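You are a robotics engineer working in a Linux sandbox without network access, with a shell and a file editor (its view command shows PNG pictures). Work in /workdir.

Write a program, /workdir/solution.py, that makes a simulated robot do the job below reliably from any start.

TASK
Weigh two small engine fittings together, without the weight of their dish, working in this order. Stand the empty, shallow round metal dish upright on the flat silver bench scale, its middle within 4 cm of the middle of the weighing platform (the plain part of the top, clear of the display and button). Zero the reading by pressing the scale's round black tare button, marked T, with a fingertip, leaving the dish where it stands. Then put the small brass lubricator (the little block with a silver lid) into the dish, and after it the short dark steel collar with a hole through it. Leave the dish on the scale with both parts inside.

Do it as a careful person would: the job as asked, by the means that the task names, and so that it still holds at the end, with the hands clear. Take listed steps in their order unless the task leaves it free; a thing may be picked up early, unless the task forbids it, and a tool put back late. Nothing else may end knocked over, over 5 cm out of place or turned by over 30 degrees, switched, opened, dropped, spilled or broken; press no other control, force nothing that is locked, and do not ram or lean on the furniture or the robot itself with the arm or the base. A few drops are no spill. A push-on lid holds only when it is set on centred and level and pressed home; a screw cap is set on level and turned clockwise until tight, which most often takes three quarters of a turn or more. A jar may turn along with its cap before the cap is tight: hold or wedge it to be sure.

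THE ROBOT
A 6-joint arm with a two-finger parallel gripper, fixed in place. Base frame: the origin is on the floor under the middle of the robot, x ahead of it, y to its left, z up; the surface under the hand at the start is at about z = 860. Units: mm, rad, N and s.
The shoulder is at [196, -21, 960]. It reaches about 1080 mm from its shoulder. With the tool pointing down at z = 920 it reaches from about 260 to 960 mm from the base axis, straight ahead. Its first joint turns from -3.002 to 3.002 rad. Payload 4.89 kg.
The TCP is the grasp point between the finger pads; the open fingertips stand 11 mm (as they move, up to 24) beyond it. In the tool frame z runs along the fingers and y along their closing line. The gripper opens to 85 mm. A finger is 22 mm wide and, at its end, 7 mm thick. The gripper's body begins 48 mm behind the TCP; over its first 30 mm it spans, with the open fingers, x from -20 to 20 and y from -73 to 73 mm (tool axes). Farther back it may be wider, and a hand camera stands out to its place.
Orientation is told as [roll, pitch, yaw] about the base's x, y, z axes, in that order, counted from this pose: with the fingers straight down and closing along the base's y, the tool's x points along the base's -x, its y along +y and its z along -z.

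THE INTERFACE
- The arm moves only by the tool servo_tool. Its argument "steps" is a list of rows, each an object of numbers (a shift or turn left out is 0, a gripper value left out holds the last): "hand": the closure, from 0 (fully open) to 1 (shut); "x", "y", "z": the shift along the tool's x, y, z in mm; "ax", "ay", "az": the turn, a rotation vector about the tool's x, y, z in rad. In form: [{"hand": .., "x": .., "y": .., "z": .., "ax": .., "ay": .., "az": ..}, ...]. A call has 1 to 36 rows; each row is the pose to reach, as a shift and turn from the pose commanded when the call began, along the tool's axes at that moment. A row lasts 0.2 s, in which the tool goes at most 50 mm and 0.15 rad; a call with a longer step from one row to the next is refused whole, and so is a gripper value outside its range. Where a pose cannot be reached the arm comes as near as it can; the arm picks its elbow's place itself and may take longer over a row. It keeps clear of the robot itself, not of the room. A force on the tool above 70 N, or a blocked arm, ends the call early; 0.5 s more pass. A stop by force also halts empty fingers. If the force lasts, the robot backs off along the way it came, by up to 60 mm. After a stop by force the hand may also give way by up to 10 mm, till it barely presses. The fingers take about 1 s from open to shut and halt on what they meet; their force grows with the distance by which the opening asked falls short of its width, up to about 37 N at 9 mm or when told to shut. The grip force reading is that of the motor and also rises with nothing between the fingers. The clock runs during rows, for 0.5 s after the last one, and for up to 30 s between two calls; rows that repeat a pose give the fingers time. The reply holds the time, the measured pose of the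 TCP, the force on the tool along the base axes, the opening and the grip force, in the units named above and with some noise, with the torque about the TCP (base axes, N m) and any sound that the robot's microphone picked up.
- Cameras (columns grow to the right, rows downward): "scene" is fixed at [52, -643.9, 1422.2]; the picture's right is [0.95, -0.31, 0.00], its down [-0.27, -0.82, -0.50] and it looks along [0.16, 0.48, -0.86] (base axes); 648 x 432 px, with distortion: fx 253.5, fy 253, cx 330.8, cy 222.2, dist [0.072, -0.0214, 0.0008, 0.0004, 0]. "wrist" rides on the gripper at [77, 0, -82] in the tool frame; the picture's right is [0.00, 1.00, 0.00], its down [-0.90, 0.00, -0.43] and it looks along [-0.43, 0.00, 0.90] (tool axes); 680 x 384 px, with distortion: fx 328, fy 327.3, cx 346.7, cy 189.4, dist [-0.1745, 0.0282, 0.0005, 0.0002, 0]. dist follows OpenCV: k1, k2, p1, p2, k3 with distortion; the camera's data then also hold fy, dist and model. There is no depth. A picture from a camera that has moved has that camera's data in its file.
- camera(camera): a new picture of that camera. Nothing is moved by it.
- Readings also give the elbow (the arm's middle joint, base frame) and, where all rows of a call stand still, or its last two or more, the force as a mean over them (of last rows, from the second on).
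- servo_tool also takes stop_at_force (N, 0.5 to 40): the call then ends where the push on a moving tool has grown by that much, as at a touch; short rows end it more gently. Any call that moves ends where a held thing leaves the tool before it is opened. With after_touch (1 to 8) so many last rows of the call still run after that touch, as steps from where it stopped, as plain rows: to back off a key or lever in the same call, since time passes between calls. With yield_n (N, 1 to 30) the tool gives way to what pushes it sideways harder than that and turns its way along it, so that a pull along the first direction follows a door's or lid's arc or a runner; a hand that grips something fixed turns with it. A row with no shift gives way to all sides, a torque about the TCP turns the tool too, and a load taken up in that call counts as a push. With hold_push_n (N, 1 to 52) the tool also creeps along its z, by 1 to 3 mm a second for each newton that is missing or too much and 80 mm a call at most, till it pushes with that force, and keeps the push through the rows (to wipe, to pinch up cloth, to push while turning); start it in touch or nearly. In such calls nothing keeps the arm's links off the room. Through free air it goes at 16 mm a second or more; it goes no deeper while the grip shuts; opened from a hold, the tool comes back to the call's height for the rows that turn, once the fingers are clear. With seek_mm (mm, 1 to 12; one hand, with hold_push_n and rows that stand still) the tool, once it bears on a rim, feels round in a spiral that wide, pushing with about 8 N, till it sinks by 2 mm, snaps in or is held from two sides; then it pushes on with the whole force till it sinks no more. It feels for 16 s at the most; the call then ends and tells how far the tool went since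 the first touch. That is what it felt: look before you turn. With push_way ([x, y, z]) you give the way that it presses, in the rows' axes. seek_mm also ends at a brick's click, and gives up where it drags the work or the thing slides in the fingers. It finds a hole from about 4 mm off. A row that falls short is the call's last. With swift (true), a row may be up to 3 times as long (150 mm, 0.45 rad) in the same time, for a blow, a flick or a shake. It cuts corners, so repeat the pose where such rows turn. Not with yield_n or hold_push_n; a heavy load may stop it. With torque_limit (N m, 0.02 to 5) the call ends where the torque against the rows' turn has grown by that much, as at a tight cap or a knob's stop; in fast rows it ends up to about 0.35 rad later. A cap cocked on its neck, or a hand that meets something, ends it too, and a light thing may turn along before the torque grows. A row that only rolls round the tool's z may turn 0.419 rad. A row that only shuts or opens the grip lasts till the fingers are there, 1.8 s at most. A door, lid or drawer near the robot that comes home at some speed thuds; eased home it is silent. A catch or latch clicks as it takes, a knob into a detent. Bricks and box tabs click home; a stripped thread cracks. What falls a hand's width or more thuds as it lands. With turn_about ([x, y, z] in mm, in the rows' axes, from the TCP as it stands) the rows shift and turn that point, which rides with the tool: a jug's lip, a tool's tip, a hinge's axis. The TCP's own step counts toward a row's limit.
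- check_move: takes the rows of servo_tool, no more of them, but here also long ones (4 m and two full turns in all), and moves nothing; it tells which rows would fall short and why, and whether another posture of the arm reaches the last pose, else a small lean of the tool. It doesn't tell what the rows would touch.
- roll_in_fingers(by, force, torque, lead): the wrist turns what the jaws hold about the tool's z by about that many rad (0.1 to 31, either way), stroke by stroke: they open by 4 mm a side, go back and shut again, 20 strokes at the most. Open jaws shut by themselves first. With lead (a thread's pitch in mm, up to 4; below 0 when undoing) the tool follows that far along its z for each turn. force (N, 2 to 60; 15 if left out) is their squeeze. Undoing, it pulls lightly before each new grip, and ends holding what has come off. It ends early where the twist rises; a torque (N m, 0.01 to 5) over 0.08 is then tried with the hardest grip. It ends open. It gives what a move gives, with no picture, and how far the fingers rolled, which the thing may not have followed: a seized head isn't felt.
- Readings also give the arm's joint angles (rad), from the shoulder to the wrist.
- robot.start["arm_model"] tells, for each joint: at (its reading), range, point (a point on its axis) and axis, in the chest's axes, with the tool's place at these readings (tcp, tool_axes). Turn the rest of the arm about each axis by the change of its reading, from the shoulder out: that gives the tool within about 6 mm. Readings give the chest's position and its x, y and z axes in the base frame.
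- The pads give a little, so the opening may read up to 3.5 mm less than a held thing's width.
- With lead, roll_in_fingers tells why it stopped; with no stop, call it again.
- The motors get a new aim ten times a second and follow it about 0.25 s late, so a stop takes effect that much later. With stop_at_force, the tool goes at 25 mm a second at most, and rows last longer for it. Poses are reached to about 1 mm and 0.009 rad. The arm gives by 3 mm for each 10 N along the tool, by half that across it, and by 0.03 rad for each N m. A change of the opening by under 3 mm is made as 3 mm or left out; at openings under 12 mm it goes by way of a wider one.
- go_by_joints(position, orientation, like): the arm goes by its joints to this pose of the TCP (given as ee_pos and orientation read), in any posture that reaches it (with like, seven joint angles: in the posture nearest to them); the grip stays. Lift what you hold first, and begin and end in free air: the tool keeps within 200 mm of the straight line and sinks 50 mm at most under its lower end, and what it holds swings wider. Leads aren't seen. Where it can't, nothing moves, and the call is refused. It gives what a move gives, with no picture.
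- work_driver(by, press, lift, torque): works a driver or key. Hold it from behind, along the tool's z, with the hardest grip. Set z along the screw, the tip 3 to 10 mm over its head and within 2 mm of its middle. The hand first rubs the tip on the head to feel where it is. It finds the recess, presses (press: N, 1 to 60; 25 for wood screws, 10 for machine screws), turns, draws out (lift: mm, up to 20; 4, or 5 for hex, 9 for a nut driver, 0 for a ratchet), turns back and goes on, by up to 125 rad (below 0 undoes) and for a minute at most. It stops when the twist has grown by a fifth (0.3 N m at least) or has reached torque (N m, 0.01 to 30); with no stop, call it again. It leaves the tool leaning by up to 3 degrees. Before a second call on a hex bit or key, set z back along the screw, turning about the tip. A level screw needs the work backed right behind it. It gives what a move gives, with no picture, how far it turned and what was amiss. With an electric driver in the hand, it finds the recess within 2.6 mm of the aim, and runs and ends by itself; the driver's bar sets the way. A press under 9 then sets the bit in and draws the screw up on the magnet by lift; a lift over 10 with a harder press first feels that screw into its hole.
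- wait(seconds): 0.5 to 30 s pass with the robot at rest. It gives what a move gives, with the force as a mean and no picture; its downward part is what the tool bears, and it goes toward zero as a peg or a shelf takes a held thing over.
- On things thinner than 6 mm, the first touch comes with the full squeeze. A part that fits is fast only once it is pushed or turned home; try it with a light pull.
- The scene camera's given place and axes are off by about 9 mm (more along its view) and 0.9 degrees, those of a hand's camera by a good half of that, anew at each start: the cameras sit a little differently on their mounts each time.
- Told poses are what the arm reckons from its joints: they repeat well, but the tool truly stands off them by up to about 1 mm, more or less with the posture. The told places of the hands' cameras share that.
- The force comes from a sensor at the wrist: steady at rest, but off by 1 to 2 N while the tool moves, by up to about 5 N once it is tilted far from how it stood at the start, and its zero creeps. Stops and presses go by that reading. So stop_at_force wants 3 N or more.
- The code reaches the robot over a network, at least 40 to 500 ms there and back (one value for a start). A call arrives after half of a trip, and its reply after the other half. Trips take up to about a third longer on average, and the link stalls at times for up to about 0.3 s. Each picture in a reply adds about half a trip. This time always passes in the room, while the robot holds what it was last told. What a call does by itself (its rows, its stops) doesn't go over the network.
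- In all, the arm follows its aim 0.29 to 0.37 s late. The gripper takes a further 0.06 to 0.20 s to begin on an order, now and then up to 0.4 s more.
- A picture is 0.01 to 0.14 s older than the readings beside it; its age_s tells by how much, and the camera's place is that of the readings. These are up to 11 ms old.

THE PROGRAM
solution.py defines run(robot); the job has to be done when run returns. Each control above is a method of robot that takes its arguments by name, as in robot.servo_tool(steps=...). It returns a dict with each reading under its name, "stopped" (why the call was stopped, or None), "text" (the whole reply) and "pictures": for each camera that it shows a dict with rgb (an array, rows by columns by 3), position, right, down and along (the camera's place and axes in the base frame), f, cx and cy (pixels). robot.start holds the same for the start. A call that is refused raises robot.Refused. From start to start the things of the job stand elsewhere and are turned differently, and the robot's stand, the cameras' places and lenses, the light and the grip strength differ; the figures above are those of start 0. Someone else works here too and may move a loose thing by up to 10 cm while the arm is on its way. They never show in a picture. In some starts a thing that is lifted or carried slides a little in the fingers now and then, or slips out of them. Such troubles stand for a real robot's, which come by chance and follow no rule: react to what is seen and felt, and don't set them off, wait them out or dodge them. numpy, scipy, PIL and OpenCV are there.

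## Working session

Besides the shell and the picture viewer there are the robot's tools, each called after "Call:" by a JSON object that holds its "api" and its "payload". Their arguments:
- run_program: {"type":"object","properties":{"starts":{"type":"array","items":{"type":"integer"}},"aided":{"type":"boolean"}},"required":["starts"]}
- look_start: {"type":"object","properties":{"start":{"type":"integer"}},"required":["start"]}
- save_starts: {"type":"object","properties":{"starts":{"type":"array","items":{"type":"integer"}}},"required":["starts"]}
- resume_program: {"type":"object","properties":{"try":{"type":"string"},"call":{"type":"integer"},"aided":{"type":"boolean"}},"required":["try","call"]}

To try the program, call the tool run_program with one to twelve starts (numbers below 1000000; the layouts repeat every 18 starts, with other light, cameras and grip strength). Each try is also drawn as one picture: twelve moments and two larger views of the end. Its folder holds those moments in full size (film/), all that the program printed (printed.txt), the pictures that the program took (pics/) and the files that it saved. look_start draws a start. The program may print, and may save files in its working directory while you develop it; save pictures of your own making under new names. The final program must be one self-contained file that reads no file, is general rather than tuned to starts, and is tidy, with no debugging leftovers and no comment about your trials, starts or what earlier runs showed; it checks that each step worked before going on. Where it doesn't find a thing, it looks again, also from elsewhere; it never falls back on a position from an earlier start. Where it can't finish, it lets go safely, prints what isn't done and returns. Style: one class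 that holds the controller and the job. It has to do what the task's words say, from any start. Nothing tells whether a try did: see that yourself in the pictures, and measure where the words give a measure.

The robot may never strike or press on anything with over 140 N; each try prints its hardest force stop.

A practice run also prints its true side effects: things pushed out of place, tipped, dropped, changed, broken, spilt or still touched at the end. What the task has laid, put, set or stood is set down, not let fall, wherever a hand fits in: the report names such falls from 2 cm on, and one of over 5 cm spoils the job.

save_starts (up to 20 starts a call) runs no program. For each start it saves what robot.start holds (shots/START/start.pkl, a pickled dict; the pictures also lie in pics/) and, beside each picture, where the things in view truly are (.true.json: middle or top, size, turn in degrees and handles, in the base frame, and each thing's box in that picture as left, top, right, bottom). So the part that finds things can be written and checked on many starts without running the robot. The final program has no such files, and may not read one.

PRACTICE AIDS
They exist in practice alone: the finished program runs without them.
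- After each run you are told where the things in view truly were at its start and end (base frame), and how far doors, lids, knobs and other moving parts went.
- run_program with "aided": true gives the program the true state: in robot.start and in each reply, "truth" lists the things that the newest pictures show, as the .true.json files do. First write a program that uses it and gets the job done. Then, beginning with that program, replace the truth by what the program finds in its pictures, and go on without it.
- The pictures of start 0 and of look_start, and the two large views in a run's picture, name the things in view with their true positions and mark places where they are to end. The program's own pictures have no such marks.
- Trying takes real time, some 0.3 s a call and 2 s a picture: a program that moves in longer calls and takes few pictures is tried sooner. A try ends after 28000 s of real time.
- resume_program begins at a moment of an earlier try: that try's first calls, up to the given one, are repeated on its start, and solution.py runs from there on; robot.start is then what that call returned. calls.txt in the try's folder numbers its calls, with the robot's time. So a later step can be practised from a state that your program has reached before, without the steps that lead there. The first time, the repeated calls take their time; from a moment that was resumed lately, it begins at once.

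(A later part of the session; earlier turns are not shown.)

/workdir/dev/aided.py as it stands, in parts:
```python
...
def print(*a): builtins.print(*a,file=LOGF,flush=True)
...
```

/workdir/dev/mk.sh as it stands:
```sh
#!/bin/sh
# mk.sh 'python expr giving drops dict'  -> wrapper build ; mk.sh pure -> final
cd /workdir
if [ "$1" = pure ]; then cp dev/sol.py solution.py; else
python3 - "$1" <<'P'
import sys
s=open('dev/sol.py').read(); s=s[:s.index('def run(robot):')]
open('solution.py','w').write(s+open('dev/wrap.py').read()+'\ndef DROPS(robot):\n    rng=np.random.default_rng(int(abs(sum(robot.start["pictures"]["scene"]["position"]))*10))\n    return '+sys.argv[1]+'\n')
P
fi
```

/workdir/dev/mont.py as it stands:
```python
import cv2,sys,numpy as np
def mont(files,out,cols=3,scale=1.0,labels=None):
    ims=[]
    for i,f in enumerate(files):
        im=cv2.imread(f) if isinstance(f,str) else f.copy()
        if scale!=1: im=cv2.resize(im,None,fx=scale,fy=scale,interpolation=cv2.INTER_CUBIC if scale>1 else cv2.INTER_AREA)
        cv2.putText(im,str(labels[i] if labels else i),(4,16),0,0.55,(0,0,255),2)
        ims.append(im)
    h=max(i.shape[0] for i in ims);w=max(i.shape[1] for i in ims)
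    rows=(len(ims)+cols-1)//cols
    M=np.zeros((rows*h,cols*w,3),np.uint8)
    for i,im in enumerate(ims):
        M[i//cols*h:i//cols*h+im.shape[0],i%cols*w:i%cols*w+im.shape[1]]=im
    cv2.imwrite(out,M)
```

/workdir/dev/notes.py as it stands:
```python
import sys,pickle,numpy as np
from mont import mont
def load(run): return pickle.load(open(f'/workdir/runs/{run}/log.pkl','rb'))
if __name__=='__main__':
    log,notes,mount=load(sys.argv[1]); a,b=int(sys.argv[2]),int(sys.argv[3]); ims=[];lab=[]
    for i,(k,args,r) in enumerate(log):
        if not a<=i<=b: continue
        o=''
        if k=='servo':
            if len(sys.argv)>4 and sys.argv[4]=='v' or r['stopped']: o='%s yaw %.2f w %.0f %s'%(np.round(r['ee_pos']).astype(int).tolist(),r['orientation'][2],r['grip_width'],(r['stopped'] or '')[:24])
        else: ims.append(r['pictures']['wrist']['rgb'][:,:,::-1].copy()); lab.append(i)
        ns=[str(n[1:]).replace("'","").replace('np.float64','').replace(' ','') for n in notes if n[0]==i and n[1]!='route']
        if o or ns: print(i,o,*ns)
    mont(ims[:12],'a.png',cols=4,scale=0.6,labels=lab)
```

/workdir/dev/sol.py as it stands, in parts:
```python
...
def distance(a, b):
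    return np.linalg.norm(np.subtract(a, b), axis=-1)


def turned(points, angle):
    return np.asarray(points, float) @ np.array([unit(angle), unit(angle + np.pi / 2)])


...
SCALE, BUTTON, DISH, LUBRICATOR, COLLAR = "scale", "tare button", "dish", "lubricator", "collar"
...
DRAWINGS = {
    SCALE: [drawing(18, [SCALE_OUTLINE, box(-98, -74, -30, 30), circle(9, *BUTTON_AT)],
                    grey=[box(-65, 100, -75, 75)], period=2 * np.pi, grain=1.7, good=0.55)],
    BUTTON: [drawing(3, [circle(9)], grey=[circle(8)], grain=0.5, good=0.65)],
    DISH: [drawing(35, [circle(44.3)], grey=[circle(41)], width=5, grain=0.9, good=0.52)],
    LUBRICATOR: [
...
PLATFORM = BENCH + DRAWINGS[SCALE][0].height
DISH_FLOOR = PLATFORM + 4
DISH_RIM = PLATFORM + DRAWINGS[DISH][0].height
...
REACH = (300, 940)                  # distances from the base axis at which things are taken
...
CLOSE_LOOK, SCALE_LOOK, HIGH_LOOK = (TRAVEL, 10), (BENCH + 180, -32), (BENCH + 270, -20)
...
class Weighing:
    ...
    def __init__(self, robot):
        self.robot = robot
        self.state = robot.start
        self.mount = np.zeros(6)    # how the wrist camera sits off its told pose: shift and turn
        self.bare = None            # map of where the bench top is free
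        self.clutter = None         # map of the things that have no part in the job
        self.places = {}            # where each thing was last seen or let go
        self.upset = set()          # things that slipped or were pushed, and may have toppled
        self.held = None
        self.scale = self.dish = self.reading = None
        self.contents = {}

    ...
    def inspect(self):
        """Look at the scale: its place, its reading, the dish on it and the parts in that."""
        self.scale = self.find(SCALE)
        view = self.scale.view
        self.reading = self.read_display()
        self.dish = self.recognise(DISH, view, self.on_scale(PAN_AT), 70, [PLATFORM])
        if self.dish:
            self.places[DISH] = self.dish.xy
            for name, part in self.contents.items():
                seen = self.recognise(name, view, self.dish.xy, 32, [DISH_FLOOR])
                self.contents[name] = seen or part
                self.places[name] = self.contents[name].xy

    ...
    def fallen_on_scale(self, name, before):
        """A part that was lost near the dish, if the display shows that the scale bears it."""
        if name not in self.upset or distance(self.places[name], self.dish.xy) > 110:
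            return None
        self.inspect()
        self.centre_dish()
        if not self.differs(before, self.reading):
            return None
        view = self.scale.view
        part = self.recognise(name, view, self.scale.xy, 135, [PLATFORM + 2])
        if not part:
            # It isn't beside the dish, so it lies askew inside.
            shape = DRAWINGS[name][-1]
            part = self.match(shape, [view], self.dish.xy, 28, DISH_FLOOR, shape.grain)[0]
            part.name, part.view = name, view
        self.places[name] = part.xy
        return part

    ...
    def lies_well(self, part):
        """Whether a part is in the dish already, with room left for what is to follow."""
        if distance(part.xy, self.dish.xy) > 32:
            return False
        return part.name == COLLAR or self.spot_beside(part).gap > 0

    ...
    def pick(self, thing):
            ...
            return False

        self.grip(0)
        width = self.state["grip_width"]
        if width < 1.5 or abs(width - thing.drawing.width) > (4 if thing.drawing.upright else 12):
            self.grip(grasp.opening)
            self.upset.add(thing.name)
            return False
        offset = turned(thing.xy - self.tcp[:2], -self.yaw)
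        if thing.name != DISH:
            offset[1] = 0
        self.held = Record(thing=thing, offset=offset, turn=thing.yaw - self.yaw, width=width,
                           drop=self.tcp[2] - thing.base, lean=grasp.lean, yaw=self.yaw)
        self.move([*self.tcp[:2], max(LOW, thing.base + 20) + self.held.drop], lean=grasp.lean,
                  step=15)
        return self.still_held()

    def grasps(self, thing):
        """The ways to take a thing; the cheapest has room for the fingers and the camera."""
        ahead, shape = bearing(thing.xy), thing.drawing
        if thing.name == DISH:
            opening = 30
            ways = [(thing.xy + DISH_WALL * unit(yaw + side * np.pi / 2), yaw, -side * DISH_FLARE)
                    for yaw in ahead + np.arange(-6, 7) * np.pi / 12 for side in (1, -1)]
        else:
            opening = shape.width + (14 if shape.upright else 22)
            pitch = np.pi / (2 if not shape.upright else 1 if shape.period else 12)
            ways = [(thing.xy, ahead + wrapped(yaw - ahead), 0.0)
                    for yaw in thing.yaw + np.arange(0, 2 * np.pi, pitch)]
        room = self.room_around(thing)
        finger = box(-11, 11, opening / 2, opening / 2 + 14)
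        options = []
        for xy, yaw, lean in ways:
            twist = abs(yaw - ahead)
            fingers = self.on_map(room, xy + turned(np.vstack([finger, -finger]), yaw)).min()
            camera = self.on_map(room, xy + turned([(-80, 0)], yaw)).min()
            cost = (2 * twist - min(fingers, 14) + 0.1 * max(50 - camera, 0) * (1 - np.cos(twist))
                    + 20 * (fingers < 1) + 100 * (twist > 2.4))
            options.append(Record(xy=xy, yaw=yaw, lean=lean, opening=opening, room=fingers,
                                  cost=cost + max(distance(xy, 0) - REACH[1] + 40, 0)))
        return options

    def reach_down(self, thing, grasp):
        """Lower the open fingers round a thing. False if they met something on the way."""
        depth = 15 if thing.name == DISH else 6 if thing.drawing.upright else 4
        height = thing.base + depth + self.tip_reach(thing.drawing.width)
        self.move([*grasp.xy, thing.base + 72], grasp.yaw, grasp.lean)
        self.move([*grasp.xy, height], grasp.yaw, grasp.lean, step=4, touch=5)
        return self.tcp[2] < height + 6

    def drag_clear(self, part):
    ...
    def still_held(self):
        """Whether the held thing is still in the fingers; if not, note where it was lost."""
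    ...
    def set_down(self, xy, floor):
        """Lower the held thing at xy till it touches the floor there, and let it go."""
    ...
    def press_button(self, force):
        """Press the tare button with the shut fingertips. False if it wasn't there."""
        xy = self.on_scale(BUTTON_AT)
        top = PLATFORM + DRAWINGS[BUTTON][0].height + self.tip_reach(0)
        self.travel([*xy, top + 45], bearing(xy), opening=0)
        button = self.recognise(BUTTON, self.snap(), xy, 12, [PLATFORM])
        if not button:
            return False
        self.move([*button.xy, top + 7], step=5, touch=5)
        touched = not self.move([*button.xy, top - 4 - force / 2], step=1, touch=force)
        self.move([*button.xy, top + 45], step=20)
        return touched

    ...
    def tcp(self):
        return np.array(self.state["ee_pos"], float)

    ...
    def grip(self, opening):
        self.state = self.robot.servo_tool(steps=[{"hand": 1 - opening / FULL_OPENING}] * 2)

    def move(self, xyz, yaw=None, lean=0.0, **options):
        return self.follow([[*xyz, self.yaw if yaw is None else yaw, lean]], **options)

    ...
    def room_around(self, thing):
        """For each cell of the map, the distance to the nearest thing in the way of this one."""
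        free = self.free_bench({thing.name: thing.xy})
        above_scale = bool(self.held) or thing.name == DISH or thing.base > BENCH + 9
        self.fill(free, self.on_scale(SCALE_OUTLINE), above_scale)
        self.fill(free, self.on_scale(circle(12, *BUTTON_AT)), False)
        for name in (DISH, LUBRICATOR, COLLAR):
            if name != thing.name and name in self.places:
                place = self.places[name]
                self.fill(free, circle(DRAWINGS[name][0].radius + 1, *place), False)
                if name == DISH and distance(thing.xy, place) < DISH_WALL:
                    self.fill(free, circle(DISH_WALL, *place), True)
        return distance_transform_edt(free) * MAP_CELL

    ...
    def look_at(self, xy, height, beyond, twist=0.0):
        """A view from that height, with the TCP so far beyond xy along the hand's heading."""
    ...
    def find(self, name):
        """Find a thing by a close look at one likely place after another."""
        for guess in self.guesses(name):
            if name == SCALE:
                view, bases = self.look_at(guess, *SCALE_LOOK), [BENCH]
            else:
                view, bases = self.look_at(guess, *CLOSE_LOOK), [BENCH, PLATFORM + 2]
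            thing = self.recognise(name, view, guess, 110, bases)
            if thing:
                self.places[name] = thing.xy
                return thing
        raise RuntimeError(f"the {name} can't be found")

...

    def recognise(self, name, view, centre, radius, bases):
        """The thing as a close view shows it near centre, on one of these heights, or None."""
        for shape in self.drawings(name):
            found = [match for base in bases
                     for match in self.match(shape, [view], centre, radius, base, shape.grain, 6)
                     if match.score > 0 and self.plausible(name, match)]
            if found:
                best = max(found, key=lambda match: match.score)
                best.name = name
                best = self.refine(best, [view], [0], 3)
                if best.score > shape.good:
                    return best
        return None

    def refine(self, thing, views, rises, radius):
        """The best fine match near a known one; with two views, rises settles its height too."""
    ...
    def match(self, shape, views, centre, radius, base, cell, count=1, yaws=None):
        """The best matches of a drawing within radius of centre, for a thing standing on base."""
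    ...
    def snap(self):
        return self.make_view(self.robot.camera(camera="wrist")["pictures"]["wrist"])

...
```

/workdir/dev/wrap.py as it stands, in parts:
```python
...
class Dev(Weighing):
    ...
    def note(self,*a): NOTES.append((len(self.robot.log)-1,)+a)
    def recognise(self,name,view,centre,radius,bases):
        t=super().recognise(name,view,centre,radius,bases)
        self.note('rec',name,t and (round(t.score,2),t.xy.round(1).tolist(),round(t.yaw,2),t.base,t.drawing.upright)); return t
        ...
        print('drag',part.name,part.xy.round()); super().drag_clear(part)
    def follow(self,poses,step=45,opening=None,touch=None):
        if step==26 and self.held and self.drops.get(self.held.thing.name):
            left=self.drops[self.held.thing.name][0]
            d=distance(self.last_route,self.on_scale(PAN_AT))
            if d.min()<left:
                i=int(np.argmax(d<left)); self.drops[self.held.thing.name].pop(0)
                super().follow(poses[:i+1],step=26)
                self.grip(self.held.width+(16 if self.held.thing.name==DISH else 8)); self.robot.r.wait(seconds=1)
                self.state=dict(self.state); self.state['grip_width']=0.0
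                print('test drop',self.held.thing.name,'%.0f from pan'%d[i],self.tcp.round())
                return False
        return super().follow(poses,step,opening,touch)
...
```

```bash
cd /workdir/dev; python3 notes.py 012_start24 93 98 v; cp a.png b.png; python3 notes.py 012_start28 56 140 | cut -c1-230; python3 - <<'E'
import cv2,numpy as np
from notes import load
from mont import mont
ims=[];lab=[]
for run,lo,n in (('012_start24',93,2),('012_start28',58,22)):
    log,notes,_=load(run)
    for i,(k,a,r) in [(i,x) for i,x in enumerate(log) if x[0]=='camera' and i>=lo][:n]:
        ims.append(r['pictures']['wrist']['rgb'][30:330,180:520,::-1].copy()); lab.append(i)
mont(ims,'a.png',cols=6,scale=0.8,labels=lab)
E
```

```text
93 [501, -677, 1040] yaw -0.93 w 85 
94  (rec,scale,(0.83,[520.2,-702.6],5.49,860.0,True)) (rec,dish,(0.67,[528.3,-712.7],0.0,878.0,True)) (rec,lubricator,None) (rec,collar,None)
95 [501, -677, 1040] yaw -0.93 w 85 
96  (rec,scale,(0.84,[520.2,-702.6],5.49,860.0,True)) (rec,dish,(0.68,[528.3,-712.7],0.0,878.0,True)) (rec,lubricator,None) (rec,collar,None)
56 [490, -658, 928] yaw -2.25 w 50 stopped in row 10: the f
59  (rec,scale,(0.83,[471.7,-652.9],5.57,860.0,True)) (rec,dish,(0.76,[484.4,-653.9],0.0,878.0,True)) (rec,lubricator,(0.65,[490.4,-658.6],2.52,880.0,False)) (grasp,(2.9),(-1.26),880)
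61  (still,lubricator,22,(0.74,0.38,[489.4,-658.1])) (grasp,(1.8),(-1.32),880)
63 [490, -658, 928] yaw -2.25 w 50 stopped in row 10: the f
66  (rec,scale,(0.83,[471.7,-652.9],5.57,860.0,True)) (rec,dish,(0.76,[484.4,-654.4],0.0,878.0,True)) (rec,lubricator,(0.64,[490.4,-658.9],2.49,880.0,False)) (grasp,(1.2),(-1.29),880)
68  (still,lubricator,22,(0.73,0.38,[489.4,-657.9])) (grasp,(0.3),(0.28),880)
70 [490, -658, 928] yaw -2.22 w 50 stopped in row 10: the f
73  (rec,scale,(0.83,[472.8,-652.9],5.57,860.0,True)) (rec,dish,(0.77,[484.9,-654.2],0.0,878.0,True)) (rec,lubricator,(0.64,[490.8,-658.9],2.49,880.0,False)) (grasp,(1.9),(-1.29),880)
75  (still,lubricator,22,(0.74,0.38,[489.8,-658.4])) (grasp,(1.4),(0.28),880)
77 [490, -658, 928] yaw -2.22 w 50 stopped in row 10: the f
80  (rec,scale,(0.83,[471.7,-652.9],5.57,860.0,True)) (rec,dish,(0.77,[485.3,-654.8],0.0,878.0,True)) (rec,lubricator,(0.65,[491.2,-658.4],2.52,880.0,False)) (grasp,(1.5),(-1.26),880)
82  (still,lubricator,22,(0.74,0.38,[489.7,-658.4])) (grasp,(1.4),(0.28),880)
84 [490, -658, 928] yaw -2.23 w 50 stopped in row 10: the f
87  (rec,scale,(0.83,[472.8,-652.9],5.57,860.0,True)) (rec,dish,(0.77,[485.5,-654.8],0.0,878.0,True)) (rec,lubricator,(0.65,[491.6,-658.9],2.49,880.0,False)) (grasp,(1.9),(-1.29),880)
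89  (still,lubricator,22,(0.74,0.38,[490.1,-658.4])) (grasp,(1.8),(0.25),880)
91 [490, -659, 928] yaw -2.25 w 50 stopped in row 10: the f
94  (rec,scale,(0.83,[472.8,-651.8],5.58,860.0,True)) (rec,dish,(0.77,[485.6,-655.0],0.0,878.0,True)) (rec,lubricator,(0.64,[491.6,-659.0],2.52,880.0,False)) (grasp,(2.3),(-1.26),880)
96  (still,lubricator,22,(0.74,0.38,[490.6,-658.5])) (grasp,(1.3),(0.28),880)
98 [491, -658, 928] yaw -2.22 w 50 stopped in row 10: the f
101  (rec,scale,(0.83,[472.8,-651.8],5.58,860.0,True)) (rec,dish,(0.77,[485.6,-654.7],0.0,878.0,True)) (rec,lubricator,(0.64,[491.6,-658.8],2.52,880.0,False)) (grasp,(2.1),(-1.26),880)
103  (still,lubricator,22,(0.74,0.38,[490.6,-658.8])) (grasp,(1.0),(0.28),880)
105 [491, -660, 928] yaw -2.23 w 50 stopped in row 10: the f
108  (rec,scale,(0.83,[472.8,-651.8],5.58,860.0,True)) (rec,dish,(0.77,[486.2,-655.3],0.0,878.0,True)) (rec,lubricator,(0.64,[491.6,-659.2],2.52,880.0,False)) (grasp,(1.0),(0.31),880)
110  (still,lubricator,22,(0.64,0.38,[492.5,-658.8])) (grasp,(2.8),(-1.26),880)
116  (still,dish,10,(0.44,0.36,[486.8,-657.1]))
118 [475, -666, 908] yaw 0.64 w 24 stopped in row 32: the f
122  (rec,scale,(0.82,[471.7,-652.9],5.57,860.0,True)) (rec,dish,(0.73,[487.1,-656.2],0.0,878.0,True)) (rec,lubricator,(0.7,[475.1,-665.7],0.61,882.0,False))
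124  (rec,collar,(0.86,[588.7,-302.3],0.0,860.0,True)) (grasp,(38.1),(-0.05),860)
126  (still,collar,22,(0.91,0.45,[588.7,-301.8])) (grasp,(37.3),(-0.05),860)
129  (still,collar,6,(0.91,0.31,[589.2,-301.8]))
136  (rec,scale,(0.82,[471.7,-652.9],5.57,860.0,True)) (rec,dish,(0.73,[487.1,-656.6],0.0,878.0,True)) (rec,lubricator,(0.72,[472.8,-669.3],0.72,882.0,False)) (rec,collar,(0.81,[488.2,-632.9],0.0,880.0,True))
138  (rec,scale,(0.82,[472.8,-651.8],5.58,860.0,True)) (rec,dish,(0.73,[486.8,-656.2],0.0,878.0,True)) (rec,lubricator,(0.73,[472.6,-668.9],0.72,882.0,False)) (rec,collar,(0.79,[487.6,-632.2],0.0,882.0,True))
```

View /workdir/dev/a.png

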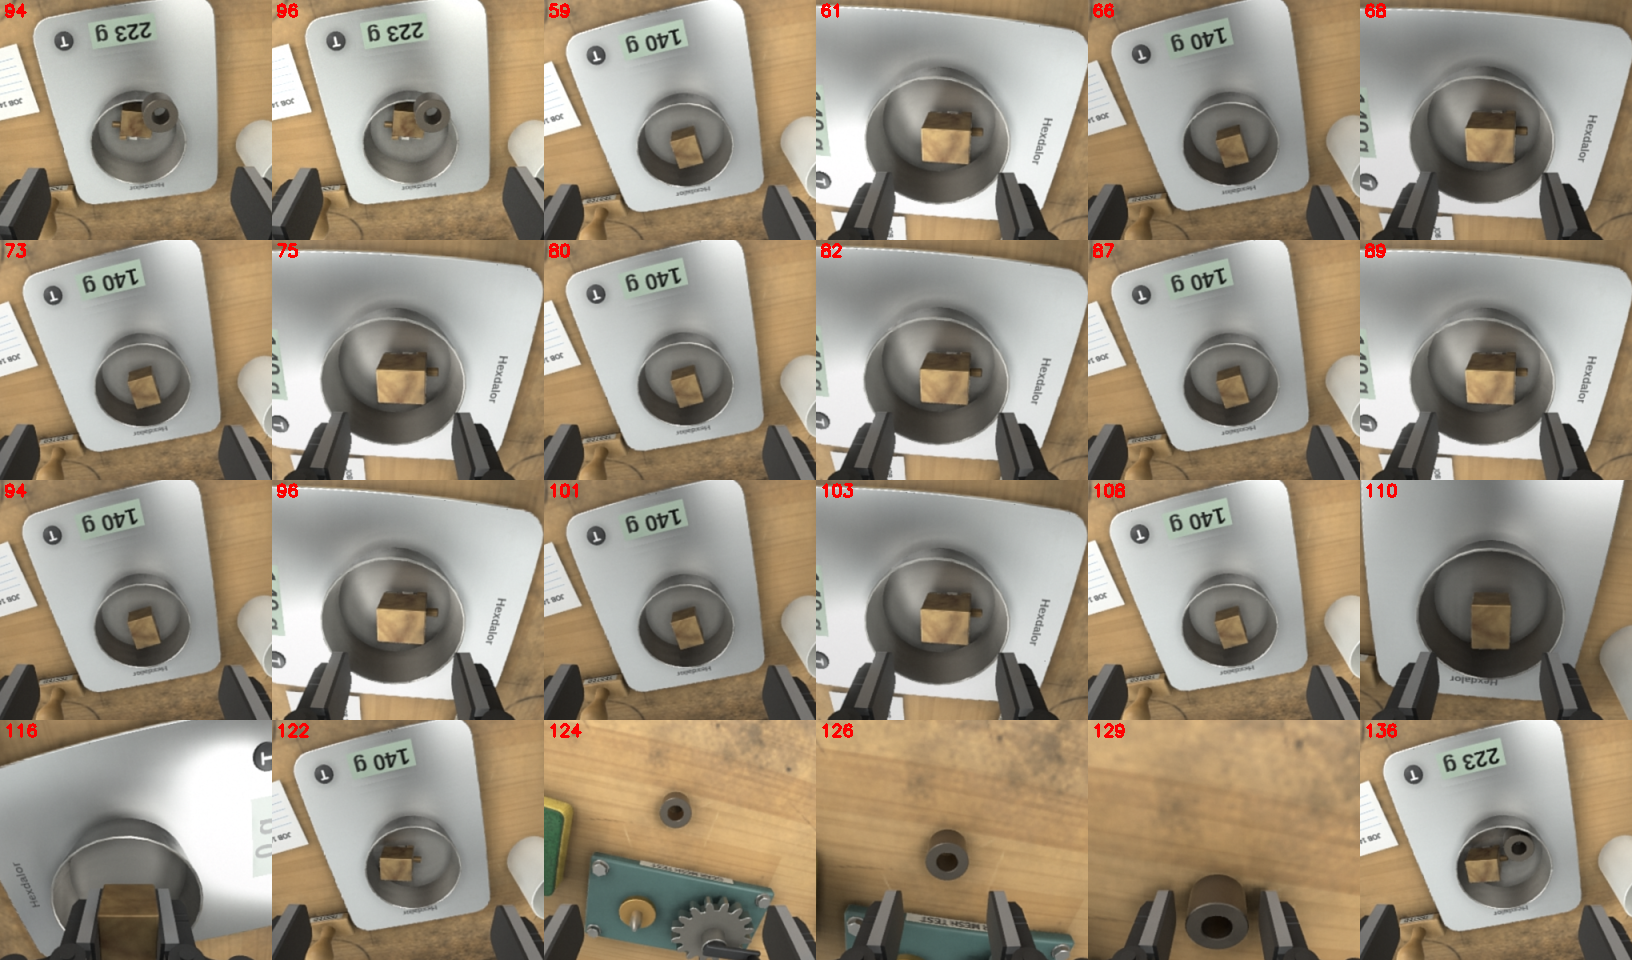

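```bash
cd /workdir/dev; python3 - <<'E'
s=open('sol.py').read()
def rep(a,b):
    global s
    assert s.count(a)==1,(s.count(a),a); s=s.replace(a,b)
def between(a,b,new):
    global s
    i=s.index(a); j=s.index(b,i); s=s[:i]+new+s[j:]
between('''        view = self.scale.view
        part = self.recognise(name, view, self.scale.xy, 135''','''        self.places[name] = part.xy
        return part''','''
        # Two views tell whether it lies low, or is perched on the rim or on the other part.
        views = [self.scale.view, self.look_at(self.dish.xy, *CLOSE_LOOK, 0.6)]
        part = self.recognise(name, views, self.scale.xy, 135, [PLATFORM + 2, DISH_RIM - 4])
        if not part:
            print(f"The {name} is on the scale but not beside the dish: it lies askew inside")
            shape = DRAWINGS[name][-1]
            part = self.match(shape, views, self.dish.xy, 28, DISH_FLOOR, shape.grain)[0]
            part.name, part.view = name, views[-1]
''')
rep('''        if distance(part.xy, self.dish.xy) > 32:
''','''        if distance(part.xy, self.dish.xy) > 32 or part.base > DISH_RIM - 10:
''')
rep("self.recognise(DISH, view, self.on_scale","self.recognise(DISH, [view], self.on_scale")
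rep("self.recognise(name, view, self.dish.xy, 32","self.recognise(name, [view], self.dish.xy, 32")
rep("self.recognise(BUTTON, self.snap(), xy","self.recognise(BUTTON, [self.snap()], xy")
rep("self.recognise(name, view, guess","self.recognise(name, [view], guess")
rep('''    def recognise(self, name, view, centre, radius, bases):
        """The thing as a close view shows it near centre, on one of these heights, or None."""''','''    def recognise(self, name, views, centre, radius, bases):
        """The thing as close views show it near centre, on one of these heights, or None."""''')
rep("for match in self.match(shape, [view], centre, radius, base, shape.grain, 6)","for match in self.match(shape, views, centre, radius, base, shape.grain, 6)")
rep("best = self.refine(best, [view], [0], 3)","best = self.refine(best, views, [0], 3)")
rep('''        for name in (DISH, LUBRICATOR, COLLAR):
            if name != thing.name and name in self.places:
''','''        perched = not self.held and thing.base > DISH_RIM - 10
        for name in (DISH, LUBRICATOR, COLLAR):
            if name != thing.name and name in self.places and not perched:
''')
rep('''        self.held = None
        self.scale''','''        self.blocked = []           # headings at which the fingers didn't get round the thing
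        self.held = None
        self.scale''')
rep('''        return self.tcp[2] < height + 6
''','''        if self.tcp[2] > height + 6:
            self.blocked.append(grasp.yaw)
        return self.tcp[2] <= height + 6
''')
rep('''            cost = (2 * twist - min(fingers, 14) + 0.1 * max(50 - camera, 0) * (1 - np.cos(twist))
                    + 20 * (fingers < 1) + 100 * (twist > 2.4))
            options.append(Record(xy=xy, yaw=yaw, lean=lean, opening=opening, room=fingers,
                                  cost=cost + max(distance(xy, 0) - REACH[1] + 40, 0)))
''','''            failures = sum(abs(np.sin(yaw - heading)) < 0.3 for heading in self.blocked)
            cost = (2 * twist + 100 * (twist > 2.4) + max(distance(xy, 0) - REACH[1] + 40, 0)
                    + 20 * (fingers < 1) - min(fingers, 14) + 25 * failures
                    + 0.1 * max(50 - camera, 0) * (1 - np.cos(twist)))
            options.append(Record(xy=xy, yaw=yaw, lean=lean, opening=opening, room=fingers,
                                  cost=cost))
''')
rep('''        offset = turned(thing.xy - self.tcp[:2], -self.yaw)
''','''        self.blocked = []
        offset = turned(thing.xy - self.tcp[:2], -self.yaw)
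''')
open('sol.py','w').write(s)
E
grep -n "def pick" -A38 sol.py | head -5; sed -i 's/def recognise(self,name,view,centre,radius,bases)/def recognise(self,name,view,centre,radius,bases)/' wrap.py; ./mk.sh '{LUBRICATOR:[rng.uniform(20,60)],COLLAR:[rng.uniform(20,60)]}'; awk 'length>100' sol.py; wc -l sol.py
```

```text
234:    def pick(self, thing):
235-        """Take a thing that has just been found, and lift it. False if that didn't work."""
236-        grasp = min(self.grasps(thing), key=lambda g: g.cost)
237-        self.move([*grasp.xy, thing.base + 90], grasp.yaw, grasp.lean, opening=grasp.opening)
238-        view = self.snap()
917 sol.py
```

Call:
{"api": "resume_program", "payload": {"try": "012_start24", "call": 1}}

```text
start 24: the program crashed; ended at 3 s after 0 calls; force stops 0; side effects: none; picture: runs/013_start24/film.png
truly, at the start (base frame, mm): weighing dish middle [568.0, -209.0, 878.0], turned -71.0 degrees; bench scale pan top [533.0, -716.0, 878.0], turned -135.0 degrees; bench scale tare button middle [421.0, -680.0, 879.0], slid to -0.0 (shut 0.0, open 2.0); brass lubricator middle [325.0, -391.0, 875.0], turned 101.0 degrees; dark spacer collar middle [714.0, -108.0, 871.0], turned 20.0 degrees; vice jaw middle [97.0, -572.0, 930.0], slid to 0.0 (shut 0.0, open 80.0); vice screw bar middle [45.0, -519.0, 906.0], turned to 0.0 degrees (shut 0.0, open 200.0); ink pad middle [373.0, -539.0, 868.0], turned -135.0 degrees; job card middle [364.0, -787.0, 861.0], turned -132.0 degrees
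truly, at the end (base frame, mm): weighing dish middle [568.0, -209.0, 878.0], turned -71.0 degrees; bench scale pan top [533.0, -716.0, 878.0], turned -135.0 degrees; bench scale tare button middle [421.0, -680.0, 879.0], slid to -0.0 (shut 0.0, open 2.0); brass lubricator middle [325.0, -391.0, 875.0], turned 101.0 degrees; dark spacer collar middle [714.0, -108.0, 871.0], turned 20.0 degrees; vice jaw middle [97.0, -572.0, 930.0], slid to 0.0 (shut 0.0, open 80.0); ink pad middle [373.0, -539.0, 868.0], turned -135.0 degrees; vice screw bar middle [45.0, -519.0, 906.0], turned to 0.0 degrees (shut 0.0, open 200.0)
truly, parts that move: bench scale tare button slides from 0 (shut) to 2 (open) mm: -0 at the start, -0 to -0 on the way, -0 at the end; vice jaw slides from 0 (shut) to 80 (open) mm: 0 at the start, 0 to 0 on the way, 0 at the end; vice screw bar turns from 0 (shut) to 200 (open) degrees: 0 at the start, 0 to 0 on the way, 0 at the end
Traceback (most recent call last):
  File "solution.py", line 959, in run
    spy=Spy(robot); w=Dev(spy); w.drops=DROPS(robot)
                                        ~~~~~^^^^^^^
  File "solution.py", line 964, in DROPS
    rng=np.random.default_rng(int(abs(sum(robot.start["pictures"]["scene"]["position"]))*10))
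                                          ~~~~~~~~~~~~~~~~~~~~~~~^^^^^^^^^
KeyError: 'scene'
```

```bash
cd /workdir/dev; python3 - <<'E'
w=open('wrap.py').read()
w=w.replace('''    def follow(self,poses''','''    def set_down(self,xy,floor):
        if self.held.thing.name==COLLAR and self.drops.pop('perch',None):
            p=self.contents[LUBRICATOR].xy; self.move([*(p-turned(self.held.offset,self.yaw)),self.tcp[2]-8],step=10)
            if not self.still_held(): return False
            self.grip(self.held.width+8); self.robot.r.wait(seconds=1)
            self.state=dict(self.state); self.state['grip_width']=0.0; print('test perch'); return self.still_held()
        return super().set_down(xy,floor)
    def follow(self,poses''')
open('wrap.py','w').write(w)
E
./mk.sh '{LUBRICATOR:[rng.uniform(20,60)],"perch":1}'
```

```text
(no output)
```

Call:
{"api": "run_program", "payload": {"starts": [24,28,19]}}

```text
start 24: the program ran to its end; ended at 247 s after 90 calls; force stops 0; side effects: none; picture: runs/014_start24/film.png
truly, at the start (base frame, mm): weighing dish middle [568.0, -209.0, 878.0], turned -71.0 degrees; bench scale pan top [533.0, -716.0, 878.0], turned -135.0 degrees; bench scale tare button middle [421.0, -680.0, 879.0], slid to -0.0 (shut 0.0, open 2.0); brass lubricator middle [325.0, -391.0, 875.0], turned 101.0 degrees; dark spacer collar middle [714.0, -108.0, 871.0], turned 20.0 degrees; vice jaw middle [97.0, -572.0, 930.0], slid to 0.0 (shut 0.0, open 80.0); vice screw bar middle [45.0, -519.0, 906.0], turned to 0.0 degrees (shut 0.0, open 200.0); ink pad middle [373.0, -539.0, 868.0], turned -135.0 degrees; job card middle [364.0, -787.0, 861.0], turned -132.0 degrees
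truly, at the end (base frame, mm): weighing dish middle [528.0, -712.0, 896.0], turned -104.0 degrees; bench scale pan top [533.0, -716.0, 878.0], turned -135.0 degrees; bench scale tare button middle [421.0, -680.0, 879.0], slid to -0.0 (shut 0.0, open 2.0); brass lubricator middle [513.0, -704.0, 894.0], turned 93.0 degrees; dark spacer collar middle [541.0, -731.0, 896.0], turned 45.0 degrees; bench scale middle [521.0, -703.0, 869.0], turned -135.0 degrees; pot of small nuts middle [662.0, -648.0, 898.0], turned -135.0 degrees; rubber stamp middle [505.0, -858.0, 899.0], turned -135.0 degrees; job card middle [364.0, -787.0, 861.0], turned -132.0 degrees; sponge middle [618.0, -502.0, 876.0]; ink pad middle [373.0, -539.0, 868.0], turned -135.0 degrees; wire brush middle [671.0, -863.0, 880.0], turned -131.0 degrees; grease tin lid middle [399.0, -950.0, 913.0], turned -115.0 degrees; grease tin middle [399.0, -950.0, 888.0], turned -115.0 degrees; gauge lifting knob middle [861.0, -629.0, 1041.0], slid to -0.0 (shut 0.0, open 24.0); primer tin lid middle [476.0, -1028.0, 913.0], turned -115.0 degrees
truly, parts that move: bench scale tare button slides from 0 (shut) to 2 (open) mm: -0 at the start, -0 to 1 on the way, -0 at the end; vice jaw slides from 0 (shut) to 80 (open) mm: 0 at the start, 0 to 0 on the way, 0 at the end; vice screw bar turns from 0 (shut) to 200 (open) degrees: 0 at the start, 0 to 0 on the way, 0 at the end; mesh rig crank turns from 0 (shut) to 360 (open) degrees: 0 at the start, 0 to 0 on the way, 0 at the end; gauge needle turns from 0 (shut) to 350 (open) degrees: -0 at the start, -0 to -0 on the way, -0 at the end; gauge lifting knob slides from 0 (shut) to 24 (open) mm: -0 at the start, -0 to -0 on the way, -0 at the end
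Done: stand the dish on the scale
Done: zero the reading
test drop lubricator 29 from pan [ 515. -694.  956.]
The lubricator slipped out of the fingers
Done: put the lubricator into the dish
test perch
The collar slipped out of the fingers
The collar slipped out of the fingers
Done: put the collar into the dish

start 28: the program ran to its end; ended at 402 s after 151 calls; force stops 0; side effects: none; picture: runs/014_start28/film.png
truly, at the start (base frame, mm): weighing dish middle [353.0, -310.0, 878.0], turned 123.0 degrees; bench scale pan top [487.0, -665.0, 878.0], turned -131.0 degrees; bench scale tare button middle [372.0, -639.0, 879.0], slid to -0.0 (shut 0.0, open 2.0); brass lubricator middle [522.0, -339.0, 875.0], turned 28.0 degrees; dark spacer collar middle [590.0, -302.0, 871.0], turned -129.0 degrees; mesh rig crank middle [731.0, -322.0, 900.0], turned to 0.0 degrees (shut 0.0, open 360.0); sponge middle [553.0, -445.0, 876.0]; steel parts tray middle [823.0, -123.0, 871.0], turned -131.0 degrees
truly, at the end (base frame, mm): weighing dish middle [486.0, -655.0, 896.0], turned 114.0 degrees; bench scale pan top [487.0, -665.0, 878.0], turned -131.0 degrees; bench scale tare button middle [372.0, -639.0, 879.0], slid to -0.0 (shut 0.0, open 2.0); brass lubricator middle [493.0, -645.0, 894.0], turned -57.0 degrees; bench scale middle [473.0, -653.0, 869.0], turned -131.0 degrees; pot of small nuts middle [610.0, -586.0, 898.0], turned -131.0 degrees; rubber stamp middle [470.0, -809.0, 899.0], turned -131.0 degrees; sponge middle [553.0, -445.0, 876.0]; job card middle [324.0, -749.0, 861.0], turned -128.0 degrees; ink pad middle [312.0, -502.0, 868.0], turned -131.0 degrees; wire brush middle [636.0, -800.0, 880.0], turned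 -127.0 degrees; grease tin lid middle [372.0, -909.0, 913.0], turned -111.0 degrees; grease tin middle [372.0, -909.0, 888.0], turned -111.0 degrees; gauge lifting knob middle [806.0, -551.0, 1041.0], slid to -0.0 (shut 0.0, open 24.0); water jug middle [736.0, -853.0, 932.0], turned -131.0 degrees; primer tin lid middle [455.0, -980.0, 913.0], turned -111.0 degrees
truly, parts that move: bench scale tare button slides from 0 (shut) to 2 (open) mm: -0 at the start, -0 to 1.3 on the way, -0 at the end; mesh rig crank turns from 0 (shut) to 360 (open) degrees: 0 at the start, 0 to 0 on the way, 0 at the end; vice jaw slides from 0 (shut) to 80 (open) mm: 0 at the start, 0 to 0 on the way, 0 at the end; vice screw bar turns from 0 (shut) to 200 (open) degrees: 0 at the start, 0 to 0 on the way, 0 at the end; test pump lever turns from 0 (shut) to 40 (open) degrees: -0 at the start, -0 to -0 on the way, -0 at the end; pump ram slides from 0 (shut) to 32 (open) mm: 0 at the start, 0 to 0 on the way, 0 at the end; gauge lifting knob slides from 0 (shut) to 24 (open) mm: -0 at the start, -0 to -0 on the way, -0 at the end; gauge needle turns from 0 (shut) to 350 (open) degrees: -0 at the start, -0 to -0 on the way, -0 at the end
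Done: stand the dish on the scale
Done: zero the reading
test drop lubricator 34 from pan [ 484. -630.  956.]
The lubricator slipped out of the fingers
Not done: put the lubricator into the dish; put the collar into the dish (the lubricator isn't in the dish)

start 19: the program ran to its end; ended at 255 s after 108 calls; force stops 0; side effects: none; picture: runs/014_start19/film.png
truly, at the start (base frame, mm): weighing dish middle [510.0, -167.0, 878.0], turned 52.0 degrees; bench scale pan top [509.0, -661.0, 878.0], turned -132.0 degrees; bench scale tare button middle [395.0, -633.0, 879.0], slid to -0.0 (shut 0.0, open 2.0); brass lubricator middle [638.0, -200.0, 875.0], turned -142.0 degrees; dark spacer collar middle [534.0, -83.0, 871.0], turned -123.0 degrees; ink pad middle [338.0, -495.0, 868.0], turned -132.0 degrees; vice jaw middle [65.0, -545.0, 930.0], slid to 0.0 (shut 0.0, open 80.0); sponge middle [580.0, -442.0, 876.0]; bench scale middle [496.0, -649.0, 869.0], turned -132.0 degrees; job card middle [345.0, -742.0, 861.0], turned -129.0 degrees
truly, at the end (base frame, mm): weighing dish middle [508.0, -662.0, 896.0], turned 20.0 degrees; bench scale pan top [509.0, -661.0, 878.0], turned -132.0 degrees; bench scale tare button middle [395.0, -633.0, 879.0], slid to -0.0 (shut 0.0, open 2.0); brass lubricator middle [496.0, -671.0, 894.0], turned 42.0 degrees; dark spacer collar middle [521.0, -651.0, 893.0], turned -149.0 degrees; bench scale middle [496.0, -649.0, 869.0], turned -132.0 degrees; pot of small nuts middle [634.0, -585.0, 898.0], turned -132.0 degrees; rubber stamp middle [491.0, -805.0, 899.0], turned -132.0 degrees; job card middle [345.0, -742.0, 861.0], turned -129.0 degrees; sponge middle [580.0, -442.0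, 876.0]; ink pad middle [338.0, -495.0, 868.0], turned -132.0 degrees; wire brush middle [657.0, -799.0, 880.0], turned -128.0 degrees; grease tin lid middle [390.0, -903.0, 913.0], turned -112.0 degrees; grease tin middle [390.0, -903.0, 888.0], turned -112.0 degrees; gauge lifting knob middle [831.0, -553.0, 1041.0], slid to -0.0 (shut 0.0, open 24.0); primer tin lid middle [472.0, -976.0, 913.0], turned -112.0 degrees
truly, parts that move: bench scale tare button slides from 0 (shut) to 2 (open) mm: -0 at the start, -0 to 1.1 on the way, -0 at the end; vice jaw slides from 0 (shut) to 80 (open) mm: 0 at the start, 0 to 0 on the way, 0 at the end; vice screw bar turns from 0 (shut) to 200 (open) degrees: 0 at the start, 0 to 0 on the way, 0 at the end; mesh rig crank turns from 0 (shut) to 360 (open) degrees: 0 at the start, 0 to 0 on the way, 0 at the end; test pump lever turns from 0 (shut) to 40 (open) degrees: -0 at the start, -0 to -0 on the way, -0 at the end; pump ram slides from 0 (shut) to 32 (open) mm: 0 at the start, 0 to 0 on the way, 0 at the end; gauge lifting knob slides from 0 (shut) to 24 (open) mm: -0 at the start, -0 to -0 on the way, -0 at the end; gauge needle turns from 0 (shut) to 350 (open) degrees: -0 at the start, -0 to -0 on the way, -0 at the end
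Done: stand the dish on the scale
Done: zero the reading
test drop lubricator 48 from pan [ 488. -618.  956.]
The lubricator slipped out of the fingers
Done: put the lubricator into the dish
test perch
The collar slipped out of the fingers
Done: put the collar into the dish
```

```bash
cd /workdir/dev; python3 notes.py 014_start28 52 80 v | cut -c1-250 | sed 's/(rec,scale[^)]*)) //'; python3 - <<'E'
import cv2
a=cv2.imread('a.png'); cv2.imwrite('a.png',a[:460])
E
```

```text
52  (rec,dish,(0.74,[486.4,-658.6],0.0,878.0,True))
53 [496, -662, 1020] yaw -0.34 w 85 
54  (rec,lubricator,(0.6,[487.8,-649.3],0.83,880.0,False)) (grasp,(1.9),(0.19),880)
55 [488, -650, 970] yaw -0.74 w 50 
56  (still,lubricator,22,(0.63,0.38,[488.3,-648.8])) (grasp,(1.9),(0.19),880)
57 [488, -650, 952] yaw -0.74 w 50 
58 [488, -650, 934] yaw -0.74 w 50 stopped in row 9: the fo
59 [488, -650, 949] yaw -0.74 w 50 
60 [454, -627, 1041] yaw -0.95 w 85 
61  (rec,dish,(0.74,[486.4,-658.0],0.0,878.0,True))
62 [497, -661, 1019] yaw -0.33 w 85 
63  (rec,lubricator,(0.61,[487.8,-649.3],0.83,880.0,False)) (grasp,(1.9),(0.19),880)
64 [487, -650, 971] yaw -0.74 w 50 
65  (still,lubricator,22,(0.66,0.38,[488.3,-648.8])) (grasp,(2.3),(0.22),880)
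66 [488, -648, 952] yaw -0.72 w 50 
67 [488, -649, 934] yaw -0.71 w 50 stopped in row 8: the fo
68 [488, -649, 950] yaw -0.71 w 50 
69 [454, -626, 1040] yaw -0.95 w 85 
70  (rec,dish,(0.74,[486.4,-658.0],0.0,878.0,True))
71 [496, -661, 1019] yaw -0.33 w 85 
72  (rec,lubricator,(0.6,[487.8,-649.3],0.83,880.0,False)) (grasp,(0.7),(-1.38),880)
73 [488, -649, 970] yaw -2.31 w 50 
74  (still,lubricator,22,(0.67,0.38,[490.8,-648.8])) (grasp,(1.5),(-1.39),880)
75 [490, -650, 952] yaw -2.31 w 50 
76 [490, -650, 928] yaw -2.31 w 50 stopped in row 11: the f
77 [489, -649, 950] yaw -2.31 w 50 
78 [454, -627, 1040] yaw -0.94 w 85 
79  (rec,dish,(0.74,[485.8,-657.7],0.0,878.0,True))
80 [495, -661, 1020] yaw -0.34 w 85 
```

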